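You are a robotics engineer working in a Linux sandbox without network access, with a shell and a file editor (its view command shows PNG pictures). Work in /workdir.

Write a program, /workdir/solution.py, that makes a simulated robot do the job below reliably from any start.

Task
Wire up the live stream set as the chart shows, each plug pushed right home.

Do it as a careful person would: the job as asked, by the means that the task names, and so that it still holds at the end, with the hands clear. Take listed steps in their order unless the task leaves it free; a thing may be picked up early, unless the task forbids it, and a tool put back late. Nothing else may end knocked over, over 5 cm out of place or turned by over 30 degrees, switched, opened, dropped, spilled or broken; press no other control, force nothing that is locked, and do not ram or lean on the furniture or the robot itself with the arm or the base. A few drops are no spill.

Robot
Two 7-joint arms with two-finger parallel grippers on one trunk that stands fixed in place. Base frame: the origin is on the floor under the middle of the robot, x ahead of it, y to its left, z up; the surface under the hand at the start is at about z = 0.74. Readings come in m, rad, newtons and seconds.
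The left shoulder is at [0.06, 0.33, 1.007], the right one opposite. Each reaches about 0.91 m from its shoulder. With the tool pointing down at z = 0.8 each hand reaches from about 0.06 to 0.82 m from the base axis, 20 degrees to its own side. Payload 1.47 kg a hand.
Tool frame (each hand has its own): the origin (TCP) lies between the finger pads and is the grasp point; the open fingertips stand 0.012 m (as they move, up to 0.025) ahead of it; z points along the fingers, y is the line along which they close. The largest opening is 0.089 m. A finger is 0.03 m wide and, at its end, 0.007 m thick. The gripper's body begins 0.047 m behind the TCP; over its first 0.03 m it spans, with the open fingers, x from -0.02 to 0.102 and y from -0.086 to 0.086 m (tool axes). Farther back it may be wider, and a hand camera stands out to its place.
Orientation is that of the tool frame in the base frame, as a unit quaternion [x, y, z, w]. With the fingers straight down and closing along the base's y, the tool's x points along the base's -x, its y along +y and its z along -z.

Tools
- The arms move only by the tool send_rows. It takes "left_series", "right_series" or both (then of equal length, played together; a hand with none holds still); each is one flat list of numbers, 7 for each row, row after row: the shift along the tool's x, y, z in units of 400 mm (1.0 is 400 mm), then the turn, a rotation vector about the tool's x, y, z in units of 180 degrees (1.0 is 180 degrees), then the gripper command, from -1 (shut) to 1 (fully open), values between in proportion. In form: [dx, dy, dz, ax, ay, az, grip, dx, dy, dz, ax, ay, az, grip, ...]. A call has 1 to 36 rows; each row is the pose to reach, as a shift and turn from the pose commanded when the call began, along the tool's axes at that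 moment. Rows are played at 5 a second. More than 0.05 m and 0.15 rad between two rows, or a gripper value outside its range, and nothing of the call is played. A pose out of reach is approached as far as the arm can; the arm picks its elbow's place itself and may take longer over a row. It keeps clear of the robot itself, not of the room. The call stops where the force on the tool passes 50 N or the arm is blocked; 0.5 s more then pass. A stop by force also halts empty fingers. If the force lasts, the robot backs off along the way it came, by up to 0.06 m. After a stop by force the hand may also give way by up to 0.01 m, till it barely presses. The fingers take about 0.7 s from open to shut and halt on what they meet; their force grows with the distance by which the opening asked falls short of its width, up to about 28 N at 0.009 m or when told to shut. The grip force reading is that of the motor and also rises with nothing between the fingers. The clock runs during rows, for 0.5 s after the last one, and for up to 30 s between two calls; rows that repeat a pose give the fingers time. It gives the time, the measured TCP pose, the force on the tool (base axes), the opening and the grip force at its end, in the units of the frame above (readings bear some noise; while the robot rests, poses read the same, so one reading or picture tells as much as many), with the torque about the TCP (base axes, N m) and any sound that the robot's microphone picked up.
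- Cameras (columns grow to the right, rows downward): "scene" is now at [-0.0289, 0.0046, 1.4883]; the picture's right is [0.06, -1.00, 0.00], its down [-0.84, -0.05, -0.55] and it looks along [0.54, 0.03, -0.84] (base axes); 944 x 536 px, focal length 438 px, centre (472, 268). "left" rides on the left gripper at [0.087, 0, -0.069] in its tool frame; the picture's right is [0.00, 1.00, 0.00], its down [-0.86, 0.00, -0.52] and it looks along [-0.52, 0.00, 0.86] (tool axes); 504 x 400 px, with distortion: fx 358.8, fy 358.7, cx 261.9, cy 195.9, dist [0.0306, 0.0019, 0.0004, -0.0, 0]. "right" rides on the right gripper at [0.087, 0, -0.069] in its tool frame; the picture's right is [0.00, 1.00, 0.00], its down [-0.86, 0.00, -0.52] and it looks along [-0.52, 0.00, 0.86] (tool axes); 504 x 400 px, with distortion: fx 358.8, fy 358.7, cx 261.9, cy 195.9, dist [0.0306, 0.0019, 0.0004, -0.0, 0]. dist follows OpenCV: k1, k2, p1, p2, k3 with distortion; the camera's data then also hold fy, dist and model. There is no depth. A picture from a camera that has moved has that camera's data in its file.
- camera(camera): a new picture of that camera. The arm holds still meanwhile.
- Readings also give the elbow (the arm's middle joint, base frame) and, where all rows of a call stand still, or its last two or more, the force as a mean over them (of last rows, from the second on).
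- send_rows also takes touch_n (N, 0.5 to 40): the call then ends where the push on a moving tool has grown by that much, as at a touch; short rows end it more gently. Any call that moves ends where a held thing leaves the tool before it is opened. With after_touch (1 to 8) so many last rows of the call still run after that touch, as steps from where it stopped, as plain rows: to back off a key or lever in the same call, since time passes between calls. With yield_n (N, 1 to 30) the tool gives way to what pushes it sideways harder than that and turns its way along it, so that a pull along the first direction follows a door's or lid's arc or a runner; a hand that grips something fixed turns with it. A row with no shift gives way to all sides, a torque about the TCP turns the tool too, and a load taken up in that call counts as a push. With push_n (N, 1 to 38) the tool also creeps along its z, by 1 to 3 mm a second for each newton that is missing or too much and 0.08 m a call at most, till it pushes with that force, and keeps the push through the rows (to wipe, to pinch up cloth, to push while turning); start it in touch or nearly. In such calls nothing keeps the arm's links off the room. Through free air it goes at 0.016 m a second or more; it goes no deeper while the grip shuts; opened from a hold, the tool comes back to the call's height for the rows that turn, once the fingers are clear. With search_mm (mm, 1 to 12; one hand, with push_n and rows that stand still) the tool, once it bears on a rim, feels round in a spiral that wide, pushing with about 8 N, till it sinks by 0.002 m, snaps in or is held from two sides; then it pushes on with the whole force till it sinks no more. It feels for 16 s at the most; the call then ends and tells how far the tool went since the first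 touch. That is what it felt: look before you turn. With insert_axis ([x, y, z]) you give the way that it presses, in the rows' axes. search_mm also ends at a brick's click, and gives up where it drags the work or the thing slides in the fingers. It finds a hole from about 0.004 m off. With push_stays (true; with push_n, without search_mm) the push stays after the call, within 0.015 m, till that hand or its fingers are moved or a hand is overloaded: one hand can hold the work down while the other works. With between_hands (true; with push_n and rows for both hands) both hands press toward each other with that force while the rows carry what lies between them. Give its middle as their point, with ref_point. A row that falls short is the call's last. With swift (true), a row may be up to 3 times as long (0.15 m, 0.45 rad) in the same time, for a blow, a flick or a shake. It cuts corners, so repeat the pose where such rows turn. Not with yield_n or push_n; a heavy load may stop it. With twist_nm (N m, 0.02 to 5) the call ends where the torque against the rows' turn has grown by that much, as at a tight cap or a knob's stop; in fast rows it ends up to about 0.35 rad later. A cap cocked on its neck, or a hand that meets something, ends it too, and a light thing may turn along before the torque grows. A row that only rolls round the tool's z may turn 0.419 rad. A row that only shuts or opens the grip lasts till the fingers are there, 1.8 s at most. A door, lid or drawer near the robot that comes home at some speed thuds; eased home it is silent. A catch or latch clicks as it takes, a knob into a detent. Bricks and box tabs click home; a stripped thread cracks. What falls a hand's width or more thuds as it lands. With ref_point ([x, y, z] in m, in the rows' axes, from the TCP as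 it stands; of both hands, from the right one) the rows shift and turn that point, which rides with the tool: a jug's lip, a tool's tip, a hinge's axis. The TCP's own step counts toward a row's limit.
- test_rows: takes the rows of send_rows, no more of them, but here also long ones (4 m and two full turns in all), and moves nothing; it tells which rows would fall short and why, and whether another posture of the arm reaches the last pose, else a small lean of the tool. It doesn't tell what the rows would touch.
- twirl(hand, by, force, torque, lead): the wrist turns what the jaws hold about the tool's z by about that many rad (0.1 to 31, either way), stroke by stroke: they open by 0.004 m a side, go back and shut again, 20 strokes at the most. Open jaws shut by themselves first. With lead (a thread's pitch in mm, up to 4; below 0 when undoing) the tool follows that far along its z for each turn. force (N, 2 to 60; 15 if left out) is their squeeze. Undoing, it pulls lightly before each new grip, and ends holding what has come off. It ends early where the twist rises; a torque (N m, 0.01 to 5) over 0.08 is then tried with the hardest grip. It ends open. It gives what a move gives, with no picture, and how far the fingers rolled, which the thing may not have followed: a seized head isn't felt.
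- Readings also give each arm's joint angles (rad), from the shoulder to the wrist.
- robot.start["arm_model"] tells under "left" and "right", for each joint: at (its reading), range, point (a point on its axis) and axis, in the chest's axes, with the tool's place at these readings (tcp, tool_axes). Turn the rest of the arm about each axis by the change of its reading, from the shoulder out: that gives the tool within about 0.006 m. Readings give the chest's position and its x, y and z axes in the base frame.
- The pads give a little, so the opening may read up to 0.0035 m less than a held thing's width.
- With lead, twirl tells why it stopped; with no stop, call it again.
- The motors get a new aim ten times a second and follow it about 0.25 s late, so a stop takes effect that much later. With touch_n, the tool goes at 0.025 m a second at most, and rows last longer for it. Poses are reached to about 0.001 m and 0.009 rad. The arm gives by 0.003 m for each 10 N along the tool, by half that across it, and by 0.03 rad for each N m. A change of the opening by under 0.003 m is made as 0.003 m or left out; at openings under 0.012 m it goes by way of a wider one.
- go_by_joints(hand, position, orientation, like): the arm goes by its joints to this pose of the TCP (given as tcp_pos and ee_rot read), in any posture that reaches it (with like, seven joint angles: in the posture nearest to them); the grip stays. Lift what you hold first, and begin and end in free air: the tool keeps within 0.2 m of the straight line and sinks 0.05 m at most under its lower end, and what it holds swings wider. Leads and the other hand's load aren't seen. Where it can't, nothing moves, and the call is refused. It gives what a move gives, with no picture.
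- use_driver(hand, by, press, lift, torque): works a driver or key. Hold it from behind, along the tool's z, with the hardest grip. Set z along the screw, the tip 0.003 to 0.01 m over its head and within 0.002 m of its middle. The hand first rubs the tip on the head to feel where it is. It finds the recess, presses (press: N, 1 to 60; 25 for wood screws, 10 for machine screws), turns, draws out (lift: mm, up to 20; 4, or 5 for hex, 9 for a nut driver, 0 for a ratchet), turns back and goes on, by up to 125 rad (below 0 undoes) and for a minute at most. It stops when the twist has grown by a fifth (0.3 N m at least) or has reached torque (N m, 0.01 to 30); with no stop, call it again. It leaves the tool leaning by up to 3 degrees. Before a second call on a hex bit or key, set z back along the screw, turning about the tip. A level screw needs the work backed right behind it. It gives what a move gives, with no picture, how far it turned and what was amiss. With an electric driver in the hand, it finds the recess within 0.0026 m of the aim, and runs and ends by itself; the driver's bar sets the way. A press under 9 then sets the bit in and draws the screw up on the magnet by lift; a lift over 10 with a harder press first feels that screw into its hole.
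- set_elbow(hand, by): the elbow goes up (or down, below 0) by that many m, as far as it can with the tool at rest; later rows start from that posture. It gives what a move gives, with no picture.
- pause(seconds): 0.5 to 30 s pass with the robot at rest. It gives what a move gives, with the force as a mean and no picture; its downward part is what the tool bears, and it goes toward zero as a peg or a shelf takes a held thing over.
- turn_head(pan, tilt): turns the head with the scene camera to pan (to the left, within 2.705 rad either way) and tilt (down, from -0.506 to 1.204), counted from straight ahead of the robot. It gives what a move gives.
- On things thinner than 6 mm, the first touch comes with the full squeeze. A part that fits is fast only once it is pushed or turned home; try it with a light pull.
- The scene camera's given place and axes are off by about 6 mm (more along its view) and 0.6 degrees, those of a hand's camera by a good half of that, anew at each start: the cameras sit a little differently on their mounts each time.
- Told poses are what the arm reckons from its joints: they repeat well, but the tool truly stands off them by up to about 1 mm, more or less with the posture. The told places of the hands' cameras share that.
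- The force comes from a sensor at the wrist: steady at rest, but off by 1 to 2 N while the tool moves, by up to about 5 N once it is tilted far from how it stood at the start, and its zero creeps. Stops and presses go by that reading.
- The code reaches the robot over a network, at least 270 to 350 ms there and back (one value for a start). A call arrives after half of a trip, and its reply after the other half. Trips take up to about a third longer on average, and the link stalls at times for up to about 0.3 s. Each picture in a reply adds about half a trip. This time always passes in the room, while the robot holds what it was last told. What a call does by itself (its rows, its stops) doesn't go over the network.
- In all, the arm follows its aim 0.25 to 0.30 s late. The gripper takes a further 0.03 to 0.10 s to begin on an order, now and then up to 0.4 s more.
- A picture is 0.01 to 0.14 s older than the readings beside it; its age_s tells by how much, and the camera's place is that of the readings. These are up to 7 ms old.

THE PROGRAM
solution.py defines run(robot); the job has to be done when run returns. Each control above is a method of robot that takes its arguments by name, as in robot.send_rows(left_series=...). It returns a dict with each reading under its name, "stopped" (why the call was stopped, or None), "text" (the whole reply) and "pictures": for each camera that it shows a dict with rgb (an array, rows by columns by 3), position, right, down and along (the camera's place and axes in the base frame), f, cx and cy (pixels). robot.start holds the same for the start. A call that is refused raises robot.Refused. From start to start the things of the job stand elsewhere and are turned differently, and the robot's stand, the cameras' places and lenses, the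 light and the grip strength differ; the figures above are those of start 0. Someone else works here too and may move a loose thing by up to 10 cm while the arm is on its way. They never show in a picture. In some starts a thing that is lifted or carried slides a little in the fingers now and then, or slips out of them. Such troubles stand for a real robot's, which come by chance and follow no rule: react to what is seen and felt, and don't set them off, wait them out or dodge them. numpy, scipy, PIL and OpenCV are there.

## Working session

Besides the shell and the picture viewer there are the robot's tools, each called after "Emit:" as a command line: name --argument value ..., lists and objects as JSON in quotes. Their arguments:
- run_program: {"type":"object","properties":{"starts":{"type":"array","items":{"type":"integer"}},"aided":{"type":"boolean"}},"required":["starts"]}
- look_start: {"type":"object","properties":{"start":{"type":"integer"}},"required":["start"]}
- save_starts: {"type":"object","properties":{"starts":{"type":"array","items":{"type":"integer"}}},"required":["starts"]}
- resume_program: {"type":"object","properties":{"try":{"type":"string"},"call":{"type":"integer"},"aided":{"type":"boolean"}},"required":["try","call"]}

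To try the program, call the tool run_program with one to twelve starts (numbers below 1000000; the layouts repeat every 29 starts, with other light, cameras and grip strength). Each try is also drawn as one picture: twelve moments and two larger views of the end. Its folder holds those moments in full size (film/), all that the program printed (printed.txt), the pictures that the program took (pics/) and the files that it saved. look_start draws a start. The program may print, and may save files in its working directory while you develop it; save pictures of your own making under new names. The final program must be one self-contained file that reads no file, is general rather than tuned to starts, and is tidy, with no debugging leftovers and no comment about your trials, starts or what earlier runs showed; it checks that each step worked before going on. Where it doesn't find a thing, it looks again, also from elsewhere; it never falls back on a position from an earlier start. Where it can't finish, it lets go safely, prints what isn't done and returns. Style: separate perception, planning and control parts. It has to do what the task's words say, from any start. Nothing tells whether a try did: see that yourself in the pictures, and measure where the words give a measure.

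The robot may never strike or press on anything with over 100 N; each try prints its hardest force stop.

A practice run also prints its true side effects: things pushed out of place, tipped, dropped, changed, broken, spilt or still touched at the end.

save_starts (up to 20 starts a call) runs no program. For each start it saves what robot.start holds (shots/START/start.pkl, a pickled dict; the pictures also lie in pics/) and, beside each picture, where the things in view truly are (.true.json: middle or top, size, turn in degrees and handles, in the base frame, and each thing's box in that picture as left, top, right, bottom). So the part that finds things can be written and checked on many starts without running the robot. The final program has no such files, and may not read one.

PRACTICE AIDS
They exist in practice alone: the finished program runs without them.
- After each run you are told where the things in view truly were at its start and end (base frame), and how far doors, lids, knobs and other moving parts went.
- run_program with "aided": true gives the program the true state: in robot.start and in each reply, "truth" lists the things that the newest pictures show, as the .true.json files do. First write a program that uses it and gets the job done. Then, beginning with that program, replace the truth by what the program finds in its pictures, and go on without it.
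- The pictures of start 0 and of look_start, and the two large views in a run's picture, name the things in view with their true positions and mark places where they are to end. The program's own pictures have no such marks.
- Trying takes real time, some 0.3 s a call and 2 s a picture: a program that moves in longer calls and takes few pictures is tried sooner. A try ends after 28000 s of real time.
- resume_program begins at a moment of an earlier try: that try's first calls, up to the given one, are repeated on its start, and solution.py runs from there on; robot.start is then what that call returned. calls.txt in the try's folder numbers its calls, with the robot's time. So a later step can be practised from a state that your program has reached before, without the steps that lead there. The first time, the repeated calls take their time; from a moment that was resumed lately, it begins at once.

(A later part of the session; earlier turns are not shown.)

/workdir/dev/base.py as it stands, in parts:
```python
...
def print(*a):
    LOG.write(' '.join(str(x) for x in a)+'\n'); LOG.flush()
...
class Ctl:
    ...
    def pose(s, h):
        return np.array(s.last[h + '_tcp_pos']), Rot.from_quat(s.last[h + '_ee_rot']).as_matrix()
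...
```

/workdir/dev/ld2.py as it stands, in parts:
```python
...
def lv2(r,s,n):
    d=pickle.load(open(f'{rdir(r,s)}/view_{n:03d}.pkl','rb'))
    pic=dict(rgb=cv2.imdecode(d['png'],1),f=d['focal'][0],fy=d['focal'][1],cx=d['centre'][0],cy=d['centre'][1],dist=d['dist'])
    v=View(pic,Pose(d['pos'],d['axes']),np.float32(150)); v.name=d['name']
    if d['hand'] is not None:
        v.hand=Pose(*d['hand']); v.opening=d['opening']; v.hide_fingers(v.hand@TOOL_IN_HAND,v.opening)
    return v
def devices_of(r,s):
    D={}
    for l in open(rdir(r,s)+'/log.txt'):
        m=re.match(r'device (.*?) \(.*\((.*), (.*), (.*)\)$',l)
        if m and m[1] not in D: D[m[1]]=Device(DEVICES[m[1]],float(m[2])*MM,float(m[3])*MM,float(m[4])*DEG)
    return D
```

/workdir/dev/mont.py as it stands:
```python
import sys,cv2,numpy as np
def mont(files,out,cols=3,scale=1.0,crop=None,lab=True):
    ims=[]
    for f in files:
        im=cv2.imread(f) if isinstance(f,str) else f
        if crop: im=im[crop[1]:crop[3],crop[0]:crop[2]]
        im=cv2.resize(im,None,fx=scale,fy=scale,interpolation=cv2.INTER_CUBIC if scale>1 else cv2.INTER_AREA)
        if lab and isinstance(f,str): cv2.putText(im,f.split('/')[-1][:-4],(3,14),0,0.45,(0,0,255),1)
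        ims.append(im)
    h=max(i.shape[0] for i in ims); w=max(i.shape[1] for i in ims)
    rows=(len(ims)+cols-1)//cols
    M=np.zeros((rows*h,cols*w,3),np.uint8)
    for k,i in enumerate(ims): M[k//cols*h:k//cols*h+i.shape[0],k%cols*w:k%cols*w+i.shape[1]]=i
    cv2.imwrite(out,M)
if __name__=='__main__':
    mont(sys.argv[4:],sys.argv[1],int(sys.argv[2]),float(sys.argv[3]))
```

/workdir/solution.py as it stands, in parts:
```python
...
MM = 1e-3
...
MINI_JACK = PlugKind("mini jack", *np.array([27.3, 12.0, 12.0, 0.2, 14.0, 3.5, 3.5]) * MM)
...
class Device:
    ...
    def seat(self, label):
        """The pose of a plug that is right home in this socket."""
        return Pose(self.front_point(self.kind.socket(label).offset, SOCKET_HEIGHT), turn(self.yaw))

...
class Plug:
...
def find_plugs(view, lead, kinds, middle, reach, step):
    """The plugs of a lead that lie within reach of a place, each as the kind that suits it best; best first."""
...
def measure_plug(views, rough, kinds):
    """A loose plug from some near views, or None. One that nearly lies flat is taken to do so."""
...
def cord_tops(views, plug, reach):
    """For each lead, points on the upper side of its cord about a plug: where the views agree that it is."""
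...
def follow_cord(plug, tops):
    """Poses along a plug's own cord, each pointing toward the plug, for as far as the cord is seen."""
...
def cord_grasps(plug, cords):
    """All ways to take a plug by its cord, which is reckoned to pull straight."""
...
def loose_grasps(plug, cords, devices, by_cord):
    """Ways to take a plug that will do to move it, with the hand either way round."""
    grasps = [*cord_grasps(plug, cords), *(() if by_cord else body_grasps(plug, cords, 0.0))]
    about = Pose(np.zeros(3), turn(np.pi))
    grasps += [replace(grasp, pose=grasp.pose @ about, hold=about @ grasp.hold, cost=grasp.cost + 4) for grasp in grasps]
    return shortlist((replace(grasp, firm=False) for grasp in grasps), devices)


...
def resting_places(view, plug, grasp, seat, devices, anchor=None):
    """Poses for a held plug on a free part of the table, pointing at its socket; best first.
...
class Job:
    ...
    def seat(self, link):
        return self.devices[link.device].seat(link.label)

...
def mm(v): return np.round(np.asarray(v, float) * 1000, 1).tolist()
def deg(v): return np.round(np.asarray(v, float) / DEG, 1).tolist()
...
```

View /workdir/v/b.png

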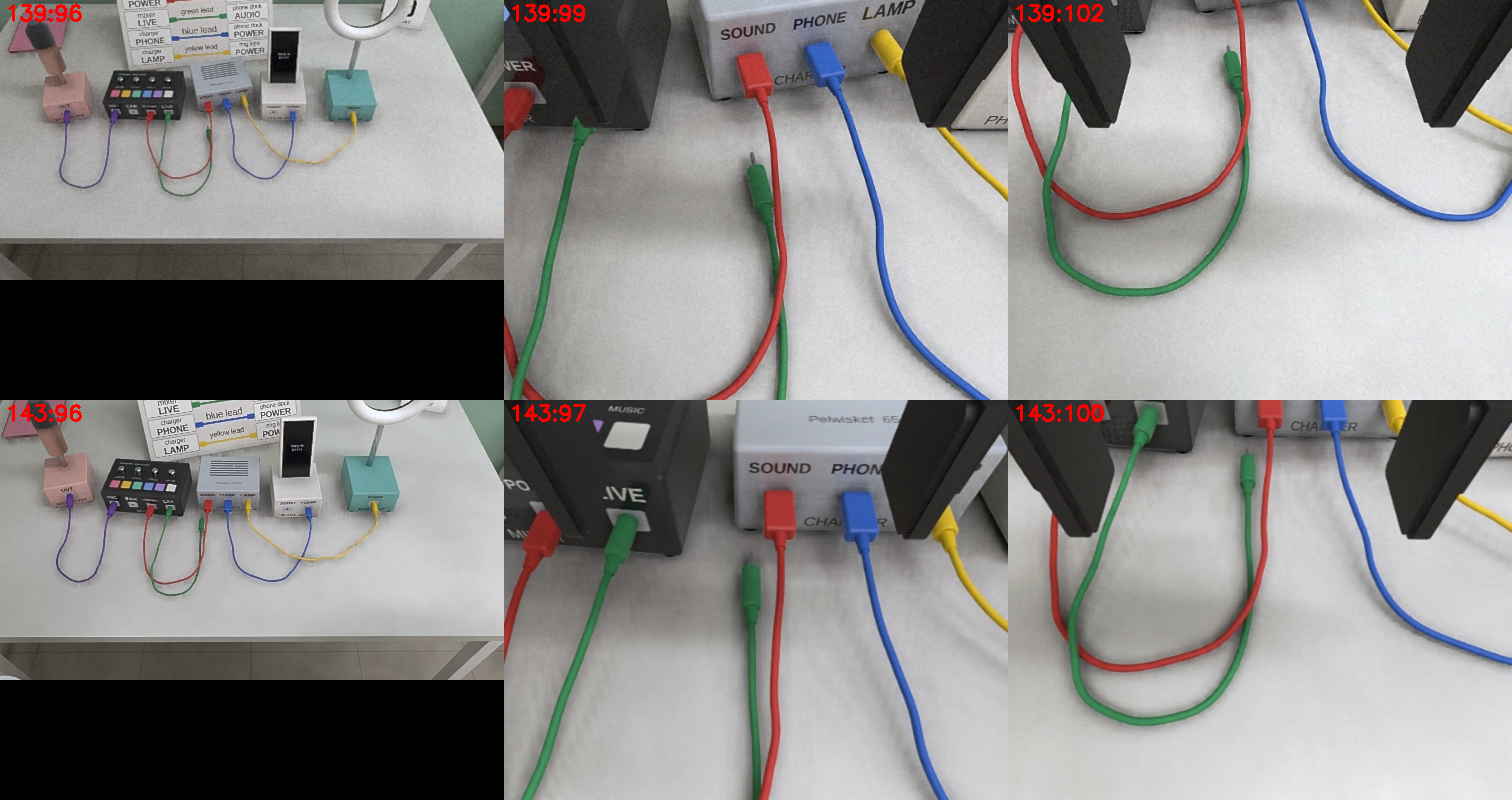

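```bash
cd /workdir/dev; cat ld2.py; cat lib.py | head -30; cat > t40.py <<'EOF'
from ld2 import *
import solution as S
from solution import *
for st,sc,vs in ((139,96,range(99,105)),(143,96,range(97,103))):
    views=[lv2(30,st,n) for n in vs]; scene=lv2(30,st,sc)
    views=[v[0] if isinstance(v,tuple) else v for v in views]; scene=scene[0] if isinstance(scene,tuple) else scene
    devs=devices_of(30,st)
    rough=find_plugs(views[0],'green',{MINI_JACK},(0.6,0.108),(0.02,0.02),1*MM)[0][1]
    plug=measure_plug(views[:3],rough,{MINI_JACK})
    cords=cord_tops(views,plug,0.2)
    pieces=follow_cord(plug,cords['green']); print(st,[mm(p.pos[:2]) for p in pieces])
    for g in cord_grasps(plug,cords): print(mm(g.pose.pos),round(g.cost,1),g.free,mm(g.hold.pos))
    anchor=Plug('green',MINI_JACK,devs['mixer'].seat('LIVE'))
    for g in loose_grasps(plug,cords,list(devs.values()),False):
        pl=resting_places(scene,plug,g,devs['phone dock'].seat('AUDIO'),list(devs.values()),anchor)
        print(' G',mm(g.pose.pos),deg(g.pose.yaw),round(g.cost,1),g.free,len(pl))
EOF
python3 t40.py
```

```text
from lib import *
import re
def rdir(r,s): return f'/workdir/runs/{int(r):03d}_start{s}'
def lv2(r,s,n):
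    d=pickle.load(open(f'{rdir(r,s)}/view_{n:03d}.pkl','rb'))
    pic=dict(rgb=cv2.imdecode(d['png'],1),f=d['focal'][0],fy=d['focal'][1],cx=d['centre'][0],cy=d['centre'][1],dist=d['dist'])
    v=View(pic,Pose(d['pos'],d['axes']),np.float32(150)); v.name=d['name']
    if d['hand'] is not None:
        v.hand=Pose(*d['hand']); v.opening=d['opening']; v.hide_fingers(v.hand@TOOL_IN_HAND,v.opening)
    return v
def devices_of(r,s):
    D={}
    for l in open(rdir(r,s)+'/log.txt'):
        m=re.match(r'device (.*?) \(.*\((.*), (.*), (.*)\)$',l)
        if m and m[1] not in D: D[m[1]]=Device(DEVICES[m[1]],float(m[2])*MM,float(m[3])*MM,float(m[4])*DEG)
    return D
import glob,sys,pickle,time,json
sys.path.insert(0,'/workdir/dev')
from mont import mont
for f in sorted(glob.glob('/workdir/src/p*.py'))+['/workdir/dev/hooks.py']: exec(compile(open(f).read(),f,'exec'))
np.set_printoptions(suppress=True,precision=4,linewidth=200)
def trace(*a): print(*a)
KINDS={k.name:k for k in (JACK,MINI_JACK,BARREL,USB_A,USB_C)}
def rd(r): return sorted(glob.glob(f'/workdir/runs/{int(r):03d}_*'))[0]
def lv(r,n):
    d=pickle.load(open(f'{rd(r)}/view_{n:03d}.pkl','rb'))
    pic=dict(rgb=cv2.imdecode(d['png'],1),f=d['focal'][0],fy=d['focal'][1],cx=d['centre'][0],cy=d['centre'][1],dist=d['dist'])
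    v=View(pic,Pose(d['pos'],d['axes']),np.float32(150)); v.name=d['name']
    if d['hand'] is not None:
        v.hand=Pose(*d['hand']); v.opening=d['opening']; v.hide_fingers(v.hand@TOOL_IN_HAND,v.opening)
    return v
def show(v): return np.ascontiguousarray(np.clip(v.rgb[:,:,::-1]*200,0,255).astype(np.uint8))
139 [[561.9, 104.1], [552.7, 103.0], [544.9, 102.5], [516.0, 100.0], [506.7, 100.3], [498.4, 100.5], [489.4, 101.2], [480.8, 102.7], [472.2, 104.9], [463.8, 108.0], [455.9, 111.5], [447.1, 115.3], [441.3, 120.3], [434.9, 126.6], [429.3, 133.4], [425.8, 140.6], [424.0, 148.7], [423.3, 157.0], [423.9, 165.4], [425.5, 173.7]]
[552.6, 104.7, 765.5] inf False [56.9, 0.0, -19.0]
[544.8, 104.1, 765.5] inf False [64.7, 0.0, -19.0]
[516.1, 98.4, 765.5] inf False [93.7, 0.0, -19.0]
[506.6, 98.7, 765.5] inf False [103.1, 0.0, -19.0]
[498.4, 98.8, 765.5] inf False [111.3, 0.0, -19.0]
[489.2, 99.6, 765.5] inf False [120.4, 0.0, -19.0]
[480.5, 101.1, 765.5] inf False [129.1, 0.0, -19.0]
[471.7, 103.3, 765.5] inf False [138.0, 0.0, -19.0]
[463.2, 106.4, 765.5] inf False [146.9, 0.0, -19.0]
[456.5, 113.0, 765.5] inf False [155.6, 0.0, -19.0]
[448.0, 116.8, 765.5] inf False [165.1, 0.0, -19.0]
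[442.4, 121.6, 765.5] inf False [172.8, 0.0, -19.0]
[434.9, 126.6, 765.5] 28.0 True [181.7, 0.0, -19.0]
[429.3, 133.4, 765.5] 29.5 True [190.5, 0.0, -19.0]
[425.8, 140.6, 765.5] 30.8 True [198.6, 0.0, -19.0]
[424.0, 148.7, 765.5] 32.2 True [206.9, 0.0, -19.0]
[423.3, 157.0, 765.5] 33.6 True [215.2, 0.0, -19.0]
[423.9, 165.4, 765.5] 35.0 True [223.6, 0.0, -19.0]
[425.5, 173.7, 765.5] 36.4 True [232.1, 0.0, -19.0]
 G [434.9, 126.6, 765.5] -47.5 28.0 True 0
 G [429.3, 133.4, 765.5] -57.0 29.5 True 0
 G [425.8, 140.6, 765.5] -70.8 30.8 True 0
 G [434.9, 126.6, 765.5] 132.5 32.0 True 0
 G [424.0, 148.7, 765.5] -81.3 32.2 True 0
 G [429.3, 133.4, 765.5] 123.0 33.5 True 0
 G [423.3, 157.0, 765.5] -89.7 33.6 True 0
 G [425.8, 140.6, 765.5] 109.2 34.8 True 0
 G [424.0, 148.7, 765.5] 98.7 36.2 True 0
 G [425.5, 173.7, 765.5] -106.0 36.4 True 0
 G [423.3, 157.0, 765.5] 90.3 37.6 True 0
 G [425.5, 173.7, 765.5] 74.0 40.4 True 0
143 [[566.8, 103.7], [557.5, 103.9], [548.3, 103.9], [539.0, 103.8], [530.6, 103.2], [521.4, 102.5], [512.5, 102.0], [503.5, 101.8], [495.4, 101.3], [468.2, 103.2], [459.3, 104.9], [450.5, 107.0], [442.7, 110.0], [435.0, 114.0], [428.0, 118.8], [422.0, 125.1], [418.1, 131.8], [415.6, 139.5], [414.0, 147.6], [413.7, 155.8]]
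[557.5, 105.5, 765.5] inf False [56.0, 0.0, -19.0]
[548.3, 105.6, 765.5] inf False [65.2, 0.0, -19.0]
[538.9, 105.4, 765.5] inf False [74.5, 0.0, -19.0]
[530.5, 104.9, 765.5] inf False [82.9, 0.0, -19.0]
[521.3, 104.1, 765.5] inf False [92.1, 0.0, -19.0]
[512.4, 103.6, 765.5] inf False [101.1, 0.0, -19.0]
[503.4, 103.5, 765.5] inf False [110.1, 0.0, -19.0]
[495.5, 102.9, 765.5] inf False [118.1, 0.0, -19.0]
[468.2, 103.2, 765.5] inf False [145.4, 0.0, -19.0]
[459.0, 103.3, 765.5] inf False [154.5, 0.0, -19.0]
[450.0, 105.4, 765.5] inf False [163.5, 0.0, -19.0]
[442.1, 108.5, 765.5] inf False [171.9, 0.0, -19.0]
[434.2, 112.6, 765.5] inf False [180.6, 0.0, -19.0]
[427.1, 117.9, 765.5] 30.5 True [189.1, 0.0, -19.0]
[422.0, 125.1, 765.5] 30.7 True [197.8, 0.0, -19.0]
[418.1, 131.8, 765.5] 32.0 True [205.5, 0.0, -19.0]
[415.6, 139.5, 765.5] 33.3 True [213.6, 0.0, -19.0]
[414.0, 147.6, 765.5] 34.7 True [221.9, 0.0, -19.0]
[413.7, 155.8, 765.5] 36.1 True [230.1, 0.0, -19.0]
 G [427.1, 117.9, 765.5] -40.4 30.5 True 0
 G [422.0, 125.1, 765.5] -52.8 30.7 True 0
 G [418.1, 131.8, 765.5] -66.1 32.0 True 0
 G [415.6, 139.5, 765.5] -75.5 33.3 True 0
 G [427.1, 117.9, 765.5] 139.6 34.5 True 0
 G [422.0, 125.1, 765.5] 127.2 34.7 True 0
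 G [418.1, 131.8, 765.5] 113.9 36.0 True 0
 G [413.7, 155.8, 765.5] -92.7 36.1 True 0
 G [415.6, 139.5, 765.5] 104.5 37.3 True 0
 G [413.7, 155.8, 765.5] 87.3 40.1 True 0
```

```bash
cd /workdir; sed -n 560,600p runs/030_start142/log.txt | grep -v "view \|gap fit\|held\|changed" | sed 's/^      //' | cut -c1-330; grep -n "stopped" runs/030_start138/log.txt | grep -v "as much as was asked" | cut -c1-400
```

```text
. l 589.8 [716.7, 158.7, 795.6] [7.7, 0.5, -0.1] err [-2.5, -2.9, 2.9] 0.6 F [-8.8, -0.9, 4.0] w 14.1 J [0.1, 1.0, 0.3, 1.1, -0.3, 1.1, -2.6] 
  creep 0.82 0.33
  watch creep 12.4 (734.8, 184.0, 8.1) felt 1.7 seen 1.7 snap False
. l 592.0 [716.7, 158.7, 795.7] [7.7, 0.5, -0.1] err [-0.0, -0.0, 0.1] 0.0 F [-0.5, -0.6, -1.4] w 14.1 J [0.1, 1.0, 0.3, 1.1, -0.3, 1.1, -2.6] 
swung right [589.2, -137.4, 899.9] [0.1, -1.4, -0.1] [ 0.098  0.382  0.29   1.756 -0.124  1.019 -1.925]
test left [725.7, 160.0, 795.0] [7.7, -1.3, -0.1] every row is in reach
test right [791.9, 94.4, 813.6] [-120.0, 70.0, 0.0] every row is in reach
  hold red lead to mixer POWER right roll -0.0 spot [55.0, -82.5] z [-0.47 -0.81  0.34] cam [0.17 0.3  0.94] room 20.5
. r 601.4 [691.5, 46.1, 868.6] [-120.5, 69.9, -0.3] err [-0.4, -1.1, -1.2] 0.3 F [-0.2, 0.3, -0.2] w 0.0 J [-0.3, 1.0, 1.0, 1.6, 1.8, 0.1, -2.7] 
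. r 607.8 [791.3, 94.8, 840.3] [-119.2, 69.9, 0.6] err [0.3, -0.7, -0.1] 0.3 F [-0.0, 0.4, -0.3] w 0.0 J [0.2, 1.3, 0.7, 1.0, 1.2, 0.3, -2.0] 
  steady touch [-0.5, -0.0, 0.7]
. r 611.7 [792.2, 94.5, 828.4] [-119.5, 69.4, 0.3] err [-4.9, 0.8, 1.4] 0.3 F [-5.5, -0.3, 1.0] w 0.0 J [0.2, 1.3, 0.6, 0.9, 1.2, 0.3, -2.0] 
. r 613.5 [792.7, 94.3, 828.3] [-119.5, 69.3, 0.5] err [-10.3, 2.0, 3.8] 0.5 F [-9.1, -1.0, 6.3] w 0.0 J [0.2, 1.3, 0.6, 0.9, 1.2, 0.3, -2.0] 
. r 615.0 [793.2, 93.9, 828.4] [-119.0, 69.2, 1.1] err [-15.5, 3.1, 4.4] 0.7 F [-13.8, 0.3, 5.9] w 0.0 J [0.2, 1.3, 0.6, 0.9, 1.2, 0.3, -2.0] 
. r 616.3 [793.9, 93.2, 828.6] [-118.5, 69.3, 1.5] err [-19.3, 4.0, 5.6] 0.6 F [-15.8, 0.1, 9.1] w 0.0 J [0.2, 1.3, 0.6, 0.9, 1.2, 0.3, -2.0] 
. r 617.7 [794.2, 92.8, 828.6] [-118.7, 69.2, 1.5] err [-22.5, 4.2, 5.2] 0.8 F [-18.7, 3.1, 1.2] w 0.0 J [0.2, 1.3, 0.6, 0.9, 1.2, 0.3, -2.0] 
. r 619.0 [795.1, 92.1, 828.3] [-119.3, 69.2, 1.1] err [-24.0, 4.4, 8.4] 0.9 F [-19.3, -3.8, 18.3] w 0.0 J [0.2, 1.3, 0.6, 0.9, 1.2, 0.3, -2.0] 
. l 623.9 [720.8, 158.8, 796.5] [7.3, 2.8, 0.1] err [-4.3, -2.1, 1.4] 2.3 F [-4.2, 1.7, 2.8] w 14.1 J [0.1, 1.0, 0.3, 1.0, -0.2, 1.2, -2.7] [('stopped', 'stopped in row 21 (right hand): the force on the tool passed its limit at 50 N (the readings are from after the stop); the commanded pose is now the measured one'), ('stopped i
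. l 625.1 [720.8, 158.8, 796.5] [7.3, 2.6, 0.1] err [0.0, 0.0, 0.0] 0.1 F [-3.9, 1.4, 2.4] w 14.1 J [0.1, 1.0, 0.3, 1.0, -0.2, 1.2, -2.7] 
. r 627.8 [801.4, 89.8, 852.7] [-118.4, 68.8, 2.4] err [-23.2, 6.8, 7.5] 0.7 F [-0.0, 0.1, -0.6] w 0.0 J [0.2, 1.3, 0.6, 0.9, 1.1, 0.3, -1.9] 
. r 629.2 [798.5, 92.0, 865.9] [-119.3, 69.3, 1.5] err [-24.2, 7.0, 7.5] 1.1 F [0.1, 0.2, -0.4] w 0.0 J [0.2, 1.2, 0.6, 1.0, 1.1, 0.3, -1.9] 
. r 634.1 [589.8, -137.6, 899.1] [-44.7, 0.1, 0.5] err [0.6, 0.3, -0.8] 0.5 F [-0.1, 0.3, -0.0] w 0.0 J [0.1, 0.4, 0.3, 1.8, -0.1, 1.0, -1.9] 
. l 635.9 [709.7, 159.7, 796.2] [7.5, 2.0, 0.0] err [4.1, 2.3, -0.1] 0.8 F [7.3, 0.2, -1.7] w 14.1 J [0.1, 0.9, 0.3, 1.1, -0.2, 1.1, -2.6] 
. r 640.6 [299.2, -499.7, 981.1] [-65.0, 0.1, -0.2] err [-0.6, -0.6, 1.1] 0.3 F [0.3, 0.5, 0.1] w 88.9 J [-0.4, -0.6, -0.2, 2.6, -0.1, 1.2, -2.5] 
. l 644.2 [628.8, 144.1, 783.1] [7.9, 0.7, -0.1] err [-4.6, -2.5, 0.1] 0.7 F [-0.3, 0.0, 0.5] w 14.1 J [0.0, 0.7, 0.3, 1.7, -0.3, 0.9, -2.5] 
. l 646.0 [633.9, 147.6, 768.5] [8.3, 0.2, -0.2] err [0.9, 0.2, 0.5] 0.3 F [-0.5, 0.2, 0.7] w 14.1 J [0.0, 0.7, 0.3, 1.6, -0.3, 0.8, -2.5] 
. l 647.7 [633.8, 147.5, 768.5] [8.4, 0.2, -0.2] err [0.8, 0.1, 0.5] 0.4 F [-0.5, 0.1, 0.7] w 26.0 J [0.0, 0.7, 0.3, 1.6, -0.3, 0.8, -2.5] 
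. l 649.5 [633.3, 147.7, 847.8] [8.4, 0.2, -0.2] err [0.4, 0.4, 0.8] 0.4 F [-0.6, 0.1, 0.5] w 26.0 J [0.0, 0.6, 0.4, 1.6, -0.2, 1.0, -2.5] 
SETBACK ['red lead to mixer POWER'] the push was stopped
. l 651.4 [633.5, 147.2, 847.4] [8.4, -0.0, 0.3] err [0.1, -0.5, -0.4] 0.3 F [-0.5, 0.1, 0.6] w 88.9 J [0.0, 0.6, 0.4, 1.6, -0.2, 1.0, -2.5] 
. l 664.8 [360.1, 149.0, 997.1] [8.4, -0.1, -0.2] err [0.3, 1.3, -0.7] 0.3 F [-0.5, 0.1, 0.6] w 88.9 J [0.1, -0.5, 0.4, 2.4, 0.2, 1.2, -2.6] 
. l 668.2 [300.4, 502.5, 978.2] [64.9, 0.2, -0.3] err [2.4, 0.7, -1.8] 0.4 F [-0.3, 0.3, 0.6] w 88.9 J [-0.5, -0.6, -0.1, 2.6, -0.1, 1.2, -2.6] 
. l 672.9 [624.9, 174.5, 855.6] [4.0, -0.2, 0.3] err [-0.3, -1.7, -1.4] 0.4 F [-0.4, 0.1, 0.7] w 88.9 J [0.0, 0.5, 0.3, 1.7, -0.2, 1.0, -2.7] 
device mixer (734.8, 184.0, 8.1) (698.2, 170.4, 10.8)
782:      . r 864.2 [771.0, 30.9, 828.3] [-118.9, 68.9, 1.7] err [-37.9, 8.6, 11.4] 1.2 F [-1.6, -0.2, 2.3] w 0.0 J [-0.1, 1.2, 0.8, 1.3, 1.3, 0.2, -2.3] [('stopped', 'stopped in row 2 (right hand): the force on the tool passed its limit at 50 N (the readings are from after the stop); the commanded pose is now the measured one'), ('stopped in row 2 (right hand)', 'the force on the 
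```

```bash
cd /workdir; sed -n 690,880p runs/030_start138/log.txt | grep -v "view \|held\|changed\|test \|  creep" | sed 's/^      //; s/ J \[[^]]*\]//' | cut -c1-200
```

```text
inspect purple lead to mixer MIC (725.0, 129.9, 0.3) (717.6, 139.0, -3.0)
  gap fit 0.7 [-0.2, -0.1, -0.0] [-0.1, 1.6, 0.1]
. l 750.6 [686.9, 118.7, 847.3] [-2.7, -0.3, -0.2] err [0.4, 0.1, 0.3] 0.5 F [0.5, 0.6, 0.1] w 88.4 
inspect red lead to mixer POWER (717.6, 139.0, -3.0) (717.6, 139.1, -3.0)
  gap fit 0.61 [-2.8, 1.0, -0.0] [0.6, 0.1, -8.5]
. l 753.2 [684.3, 74.7, 846.6] [-3.2, 0.2, 0.3] err [0.1, -0.0, -0.4] 0.5 F [0.4, 0.4, -0.0] w 88.4 
inspect green lead to mixer LIVE (717.6, 139.1, -3.0) (718.1, 139.3, -2.8)
  gap fit 0.71 [-0.7, 0.0, -0.0] [0.0, 2.3, -0.4]
. l 758.3 [299.8, 500.6, 979.0] [64.9, 0.4, -0.0] err [0.5, 0.4, -1.0] 0.4 F [0.4, -0.3, 0.0] w 88.4 
. r 763.3 [691.5, -8.8, 847.4] [-17.8, 0.1, -0.0] err [-0.6, 0.4, 0.4] 0.2 F [0.9, -0.0, 0.7] w 88.7 
inspect red lead to charger SOUND (706.6, -62.3, -17.6) (706.1, -62.0, -14.9)
  gap fit 0.68 [-0.3, -0.3, -0.0] [-0.1, 1.3, -1.0]
. r 765.9 [677.4, -55.0, 846.7] [-14.8, -0.2, 0.0] err [0.4, -0.6, -0.3] 0.2 F [0.6, -0.2, -0.2] w 88.7 
inspect blue lead to charger PHONE (706.1, -62.0, -14.9) (705.9, -62.1, -15.0)
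  gap fit 0.68 [0.1, -0.3, -0.0] [0.0, 0.7, 1.7]
. r 768.5 [665.0, -98.6, 846.8] [-14.9, 0.2, -0.3] err [-0.1, 0.2, -0.2] 0.3 F [0.6, -0.6, 0.3] w 88.7 
inspect yellow lead to charger LAMP (705.9, -62.1, -15.0) (706.7, -62.6, -18.2)
  gap fit 0.73 [1.5, -0.1, -0.0] [0.1, 1.3, 4.8]
. r 771.3 [629.8, -206.6, 846.0] [-2.5, -0.1, 0.3] err [0.4, -0.1, -1.0] 0.4 F [0.4, -0.9, -0.1] w 88.7 
inspect green lead to phone dock AUDIO (658.4, -231.8, -2.4) (658.6, -231.0, -2.6)
  gap fit 0.74 [0.2, -0.4, -0.0] [0.0, 1.4, -0.6]
. r 773.8 [627.5, -253.6, 847.2] [-2.5, -0.2, -0.2] err [-0.0, 0.0, 0.2] 0.3 F [0.5, -0.8, 0.1] w 88.7 
inspect blue lead to phone dock POWER (658.6, -231.0, -2.6) (658.7, -231.6, -2.6)
  gap fit 0.68 [-0.0, -0.2, -0.0] [-0.1, 1.4, -1.3]
. r 776.8 [659.9, -394.5, 847.3] [-0.2, 0.3, -0.1] err [0.4, 0.4, 0.3] 0.4 F [0.3, -0.6, -0.1] w 88.7 
inspect yellow lead to ring light POWER (689.5, -395.0, -0.1) (689.1, -394.9, 0.2)
  gap fit 0.73 [-0.1, -0.2, -0.0] [-0.0, 2.3, -0.3]
. r 780.9 [300.0, -501.3, 978.7] [-64.9, 0.1, 0.2] err [1.2, -0.5, -1.3] 0.2 F [0.7, 0.1, 0.0] w 88.7 
swung right [300.1, -501.5, 978.6] [0.1, -0.2, -0.1] [-0.049 -0.709 -0.471  2.548 -0.314  1.26  -2.327]
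. l 787.5 [688.0, 120.1, 846.5] [-2.6, 0.1, 0.5] err [0.9, 1.4, -0.5] 0.5 F [0.2, 0.8, 0.4] w 88.4 
inspect red lead to mixer POWER (718.1, 139.3, -2.8) (717.7, 139.1, -3.0)
  gap fit 0.68 [-3.0, 1.0, -0.0] [0.9, 3.1, -8.8]
. l 790.9 [693.7, 118.4, 818.9] [-3.1, -0.3, -0.1] err [0.0, 0.0, -0.1] 0.4 F [0.4, 0.6, -0.0] w 25.5 
. l 793.3 [692.9, 117.8, 793.8] [-3.0, 0.1, -0.1] err [-0.7, -0.6, -0.2] 0.2 F [0.4, 0.8, -0.1] w 25.5 
. l 794.9 [693.8, 118.2, 793.8] [-3.0, 0.1, -0.1] err [0.2, -0.2, -0.2] 0.2 F [0.2, 1.2, 0.0] w 13.9 
  width 13.9 z -0.2
. l 801.2 [696.4, 117.8, 794.3] [-3.0, 0.3, -0.0] err [-3.1, -1.9, 0.3] 0.3 F [-9.3, 1.4, 2.6] w 13.9 
  gap fit 0.51 [-0.1, -0.5, -0.0] [-0.0, -2.2, -0.6]
  watch creep 6.2 (718.4, 139.0, -3.0) felt 1.0 seen 0.1 snap False
. l 807.8 [697.2, 117.5, 794.3] [-3.2, 0.7, -0.0] err [-3.0, -2.7, -0.5] 0.7 F [-4.5, -0.2, 0.1] w 13.9 
  gap fit 0.53 [0.1, -0.4, -0.0] [0.0, -1.7, -0.7]
  watch creep 7.0 (719.1, 138.7, -3.0) felt 1.0 seen -0.1 snap False
. l 814.7 [700.0, 117.1, 794.2] [-3.2, 0.7, -0.2] err [-3.7, -3.0, -0.7] 0.8 F [-8.5, 0.0, 1.8] w 13.9 
  gap fit 0.55 [0.3, -0.5, -0.0] [0.1, -2.3, -0.3]
  watch creep 9.5 (721.6, 138.4, -3.0) felt 0.7 seen -0.3 snap False
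  DOWN
. l 821.4 [701.5, 116.7, 794.1] [-3.3, 0.3, -0.0] err [-3.8, -3.1, 2.3] 0.5 F [-11.5, 0.8, 5.7] w 13.9 
  gap fit 0.53 [0.1, -0.6, -0.0] [0.1, -2.6, -0.6]
  watch creep 11.3 (723.4, 138.0, -3.0) felt 0.9 seen -0.1 snap False
. l 828.0 [703.5, 116.5, 793.7] [-3.3, 0.1, -0.1] err [-3.6, -3.7, 3.7] 0.4 F [-12.3, 0.5, 7.7] w 13.9 
  gap fit 0.52 [0.0, -0.7, -0.0] [-0.1, -2.5, -0.7]
  watch creep 13.3 (725.4, 137.8, -3.0) felt 0.7 seen -0.0 snap False
. l 830.4 [703.5, 116.5, 793.8] [-3.3, 0.1, -0.1] err [-0.0, -0.0, 0.1] 0.0 F [0.2, 0.7, 0.0] w 13.9 
swung right [558.4, -183.0, 900.1] [-0.3, -0.8, 0.1] [-0.108  0.253  0.426  1.951 -0.127  0.963 -1.976]
  hold red lead to mixer POWER right roll -0.0 spot [55.0, -82.5] z [-0.47 -0.81  0.34] cam [0.17 0.3  0.94] room 30.3
. r 839.8 [666.3, -12.1, 868.6] [-120.1, 70.1, -0.1] err [-0.2, -1.0, -0.4] 0.1 F [0.2, 0.1, 0.8] w 0.0 
. r 846.2 [766.4, 37.1, 839.7] [-120.1, 70.0, -0.3] err [0.9, -0.6, -0.1] 0.2 F [0.3, 0.4, 0.8] w 0.0 
  steady touch [-0.1, 0.2, 0.4]
. r 849.9 [767.3, 37.5, 828.3] [-119.5, 69.3, 0.5] err [-5.1, 0.7, 1.5] 0.5 F [-5.2, 0.7, 2.2] w 0.0 
. r 851.6 [767.8, 37.4, 828.3] [-119.5, 69.3, 0.5] err [-10.7, 1.1, 3.7] 0.5 F [-12.3, -2.2, 10.6] w 0.0 
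. r 853.2 [768.2, 37.3, 828.4] [-119.0, 69.3, 1.0] err [-15.0, 2.4, 2.9] 0.6 F [-15.7, 2.4, 3.6] w 0.0 
. r 854.6 [768.6, 36.9, 828.4] [-119.5, 69.4, 0.7] err [-17.8, 2.1, 5.4] 0.5 F [-20.5, -0.7, 7.2] w 0.0 
. r 855.9 [769.5, 36.8, 828.2] [-119.4, 69.1, 1.0] err [-19.1, 4.1, 6.5] 0.8 F [-15.8, 0.6, 15.2] w 0.0 
. r 857.9 [769.9, 33.4, 828.3] [-119.1, 69.3, 1.1] err [-21.8, 4.6, 5.9] 0.7 F [-3.5, -0.9, 1.2] w 0.0 
. r 859.4 [769.8, 32.7, 828.4] [-118.8, 69.2, 1.6] err [-26.9, 5.7, 9.2] 0.9 F [-8.0, -0.5, 6.2] w 0.0 
. r 860.9 [770.3, 32.3, 828.3] [-118.8, 69.1, 1.7] err [-32.2, 6.7, 10.3] 1.0 F [-12.6, -0.1, 9.4] w 0.0 
. r 862.4 [770.6, 31.9, 828.3] [-118.3, 69.2, 2.3] err [-36.2, 6.9, 10.1] 1.1 F [-19.1, -0.6, 8.6] w 0.0 
. r 864.2 [771.0, 30.9, 828.3] [-118.9, 68.9, 1.7] err [-37.9, 8.6, 11.4] 1.2 F [-1.6, -0.2, 2.3] w 0.0 [('stopped', 'stopped in row 2 (right hand): the force on the tool passed its limit at 50 N (the
. r 865.5 [766.5, 37.0, 839.7] [-120.3, 70.4, -0.3] err [0.9, -0.4, -0.1] 0.4 F [-0.1, 0.2, 0.9] w 0.0 
. r 870.3 [558.7, -183.1, 900.2] [-45.2, -0.4, -0.1] err [0.3, 0.1, 0.1] 0.3 F [0.9, -0.4, -0.0] w 0.0 
  hold red lead to mixer POWER right roll -0.0 spot [73.0, -80.7] z [-0.47 -0.81  0.34] cam [-0.06  0.42  0.91] room 31.4
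. r 874.6 [675.4, -20.3, 880.7] [-82.3, 65.1, 35.0] err [-0.9, 0.6, 0.2] 0.2 F [-0.3, 0.3, 0.9] w 0.0 
. r 881.6 [786.9, 38.0, 841.2] [-81.0, 65.5, 36.4] err [-1.1, -1.3, -0.4] 0.5 F [0.5, 0.0, 0.4] w 0.0 
  steady touch [0.1, 0.5, 3.5]
. r 885.1 [788.7, 37.7, 831.2] [-81.4, 64.9, 35.9] err [-4.8, 1.6, 0.8] 0.4 F [-5.8, 2.5, 1.3] w 0.0 
. r 886.6 [789.2, 37.9, 830.1] [-82.8, 64.1, 34.7] err [-9.1, 2.9, 2.6] 1.3 F [-10.9, 1.4, 6.3] w 0.0 
. r 888.0 [789.1, 38.0, 829.6] [-82.8, 63.9, 34.8] err [-12.7, 4.7, 3.5] 1.5 F [-14.6, 4.7, 5.2] w 0.0 
. r 889.3 [789.3, 37.8, 829.2] [-82.9, 63.8, 34.7] err [-15.1, 5.6, 5.0] 1.7 F [-17.5, 3.4, 7.7] w 0.0 
. r 890.6 [789.6, 37.7, 829.3] [-82.9, 63.7, 34.9] err [-16.9, 7.6, 6.0] 1.7 F [-20.1, 5.8, 8.5] w 0.0 
. r 891.7 [789.8, 37.7, 829.0] [-82.9, 63.5, 34.8] err [-17.8, 8.0, 6.4] 1.9 F [-23.3, 2.7, 19.0] w 0.0 
. l 897.4 [705.6, 116.2, 794.2] [-3.4, 0.6, -0.1] err [-4.9, -1.8, 0.5] 0.5 F [-7.7, 0.3, 1.6] w 13.9 
  gap fit 0.52 [-0.0, -0.8, -0.1] [-0.4, -1.7, -0.9]
  watch creep 15.0 (727.0, 137.2, -3.0) felt -0.3 seen 0.0 snap False
. l 904.1 [710.8, 115.3, 794.2] [-3.6, 0.7, -0.1] err [-4.9, -3.4, -0.0] 0.6 F [-9.2, 0.1, 3.1] w 13.9 
  gap fit 0.48 [0.0, -0.8, -0.0] [-0.5, -1.5, -0.7]
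  watch creep 20.2 (732.2, 136.7, -3.0) felt -0.2 seen -0.0 snap False
. l 906.4 [710.8, 115.3, 794.3] [-3.6, 0.7, -0.1] err [-0.0, -0.0, 0.1] 0.0 F [1.3, 1.3, -0.1] w 13.9 
. r 908.7 [789.1, 37.8, 829.2] [-82.6, 63.3, 34.8] err [-0.3, -0.6, 0.3] 0.3 F [-0.2, 0.4, 1.6] w 0.0 
. r 910.0 [787.9, 37.1, 840.2] [-81.9, 65.2, 35.4] err [0.3, -0.3, -0.5] 0.1 F [0.1, 0.3, 0.8] w 0.0 
. r 914.8 [557.9, -183.1, 900.5] [-45.4, -0.0, 0.3] err [-0.3, -0.4, 0.4] 0.3 F [0.9, -0.8, -0.1] w 0.0 
. r 918.9 [300.7, -500.8, 981.3] [-64.7, 0.0, -0.2] err [1.0, 0.3, 1.3] 0.4 F [0.9, 0.0, 0.0] w 88.7 
. l 920.6 [710.8, 115.3, 794.3] [-3.6, 0.7, -0.1] err [-0.0, -0.0, 0.1] 0.0 F [0.6, 0.7, 0.0] w 25.8 
. l 922.1 [710.4, 115.2, 847.0] [-3.6, 0.7, -0.1] err [-0.4, -0.1, -0.0] 0.0 F [0.4, 0.8, -0.4] w 25.8 
. l 924.2 [702.0, 116.3, 847.2] [-3.0, 0.2, -0.1] err [0.9, 0.1, 0.2] 0.3 F [0.8, 0.7, 0.0] w 88.7 
inspect red lead to mixer POWER (732.2, 136.7, -3.0) (731.8, 136.2, -0.7)
  gap fit 0.69 [-0.8, -0.0, -0.0] [-0.0, 0.1, -2.7]
. l 927.5 [710.3, 113.9, 819.4] [-0.8, -0.3, 0.2] err [-0.5, -0.5, 0.4] 0.4 F [0.7, 0.6, -0.0] w 25.5 
. l 929.8 [711.1, 115.1, 794.0] [-0.8, 0.1, 0.1] err [0.3, 0.7, 0.0] 0.2 F [0.3, 0.7, -0.0] w 25.5 
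. l 931.5 [711.1, 114.3, 794.1] [-0.6, 0.0, 0.0] err [0.3, -0.1, 0.1] 0.1 F [1.7, -1.5, 0.2] w 13.9 
  width 13.9 z 0.1
. l 937.8 [713.3, 113.8, 794.0] [-0.6, 0.3, 0.1] err [-3.1, -0.1, -0.1] 0.4 F [-9.2, 0.5, 4.3] w 13.9 
  gap fit 0.45 [-0.0, -0.6, -0.0] [-0.5, -0.5, -0.3]
  watch creep 21.8 (733.5, 135.9, -0.7) felt 0.0 seen 0.0 snap False
  DOWN
. l 944.4 [714.2, 113.3, 794.1] [-0.6, 0.5, 0.1] err [-3.5, -0.7, 2.3] 0.5 F [-11.9, 1.7, 7.2] w 13.9 
  gap fit 0.45 [0.1, -0.6, -0.0] [-0.3, -0.4, -0.3]
  watch creep 22.9 (734.6, 135.7, -0.7) felt 0.3 seen -0.1 snap False
. l 951.2 [715.8, 113.5, 793.6] [-0.5, 0.2, -0.3] err [-3.6, -1.5, 3.2] 0.5 F [-12.2, 0.6, 8.5] w 13.9 
  gap fit 0.46 [-0.1, -0.7, -0.0] [-0.9, -0.9, -0.1]
  watch creep 24.3 (735.9, 135.6, -0.7) felt -0.1 seen 0.1 snap False
. l 957.9 [718.5, 113.5, 793.5] [-0.7, 0.3, -0.3] err [-3.5, -1.9, 4.2] 0.5 F [-13.5, 1.0, 10.0] w 13.9 
  gap fit 0.47 [0.1, -0.8, -0.0] [-0.7, -1.6, -0.5]
  watch creep 27.0 (738.6, 135.5, -0.7) felt -0.1 seen -0.1 snap False
. l 960.1 [718.5, 113.5, 793.5] [-0.6, 0.3, -0.5] err [0.0, 0.0, 0.0] 0.2 F [1.4, -1.7, 0.1] w 13.9 
swung right [558.7, -186.3, 900.3] [0.0, -1.8, 0.3] [-0.117  0.25   0.428  1.953 -0.127  0.962 -1.981]
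  hold red lead to mixer POWER right roll -0.0 spot [55.0, -82.5] z [-0.47 -0.81  0.34] cam [0.17 0.3  0.94] room 28.8
. r 969.4 [682.9, -11.0, 868.4] [-120.3, 69.9, -0.5] err [-0.4, -1.7, -1.5] 0.3 F [-0.3, 0.6, 1.3] w 0.0 
. r 975.9 [783.4, 37.5, 840.6] [-119.6, 70.2, 0.5] err [-0.2, -0.5, -0.5] 0.3 F [0.1, 0.8, 1.4] w 0.0 
  steady touch [-0.1, 0.5, 1.0]
. r 979.4 [784.0, 37.2, 829.0] [-119.7, 69.7, 0.5] err [-5.1, 0.6, 1.8] 0.5 F [-5.7, 1.5, 1.8] w 0.0 
. r 980.9 [785.1, 36.9, 828.2] [-120.2, 69.3, 0.2] err [-9.8, 1.6, 4.0] 0.9 F [-7.9, -1.5, 10.2] w 0.0 
. r 982.4 [785.4, 36.9, 828.4] [-119.2, 69.4, 1.1] err [-15.7, 2.5, 3.3] 0.8 F [-17.3, 2.0, 2.5] w 0.0 
. r 984.0 [786.1, 36.7, 828.4] [-120.1, 69.3, 0.5] err [-17.9, 3.4, 6.7] 1.0 F [-23.5, -4.0, 30.0] w 0.0 
. l 989.7 [721.8, 112.4, 793.7] [-0.3, 0.8, -0.3] err [-4.0, -1.0, 0.1] 0.6 F [-10.0, 2.7, 3.9] w 13.9 
  gap fit 0.36 [-0.2, -0.8, -0.0] [-0.3, -0.2, -0.1]
  watch creep 29.9 (741.5, 134.7, -0.7) felt -0.3 seen 0.2 snap False
. l 996.4 [725.3, 112.8, 793.7] [-1.2, 0.8, -0.7] err [-4.9, -3.2, -1.1] 0.7 F [-8.0, -1.4, 1.0] w 13.9 
  gap fit 0.36 [-0.3, -0.9, -0.0] [-0.5, -0.1, -0.9]
  watch creep 33.7 (745.3, 135.0, -0.7) felt 0.0 seen 0.3 snap False
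. l 998.7 [725.3, 112.8, 793.7] [-1.0, 0.7, -0.7] err [0.0, 0.0, 0.0] 0.2 F [3.7, -0.4, 0.0] w 13.9 
. r 1001.0 [785.6, 36.3, 828.3] [-119.9, 69.2, 0.7] err [0.3, -0.2, 0.5] 0.1 F [-0.1, 0.7, 2.0] w 0.0 
. r 1002.3 [784.0, 36.5, 841.0] [-120.9, 70.1, -0.7] err [-0.4, 0.5, 0.2] 0.3 F [-0.0, 0.5, 1.4] w 0.0 
. r 1007.2 [558.8, -187.6, 899.6] [-44.8, -0.0, -0.1] err [1.0, -0.8, -0.7] 0.5 F [1.1, -0.3, 0.3] w 0.0 
. r 1011.3 [298.5, -498.1, 980.2] [-65.3, -0.4, 0.1] err [-2.4, -0.6, 0.2] 0.4 F [0.5, -0.3, 0.1] w 88.7 
. l 1012.4 [725.3, 112.8, 793.7] [-1.0, 0.7, -0.7] err [0.0, 0.0, 0.0] 0.0 F [0.6, 0.4, -0.3] w 13.9 
. l 1014.1 [725.3, 112.9, 793.7] [-1.0, 0.7, -0.7] err [-0.0, 0.1, 0.0] 0.0 F [0.5, 0.7, -0.1] w 25.8 
. l 1015.6 [725.3, 113.4, 845.7] [-1.0, 0.8, -0.7] err [0.0, 0.6, -1.3] 0.1 F [0.6, 0.5, -0.7] w 25.8 
. l 1017.3 [715.3, 112.8, 848.3] [-0.5, -0.0, -0.2] err [0.2, -0.5, 1.3] 0.3 F [0.9, 0.4, 0.2] w 88.7 
inspect red lead to mixer POWER (745.3, 135.0, -0.7) (744.5, 134.4, 1.1)
  gap fit 0.68 [-0.6, -0.1, -0.0] [-0.0, 0.0, -2.1]
. l 1022.6 [299.6, 500.5, 979.7] [64.7, 0.0, 0.0] err [0.3, 0.6, -0.3] 0.3 F [0.9, -0.2, -0.2] w 88.7 
```

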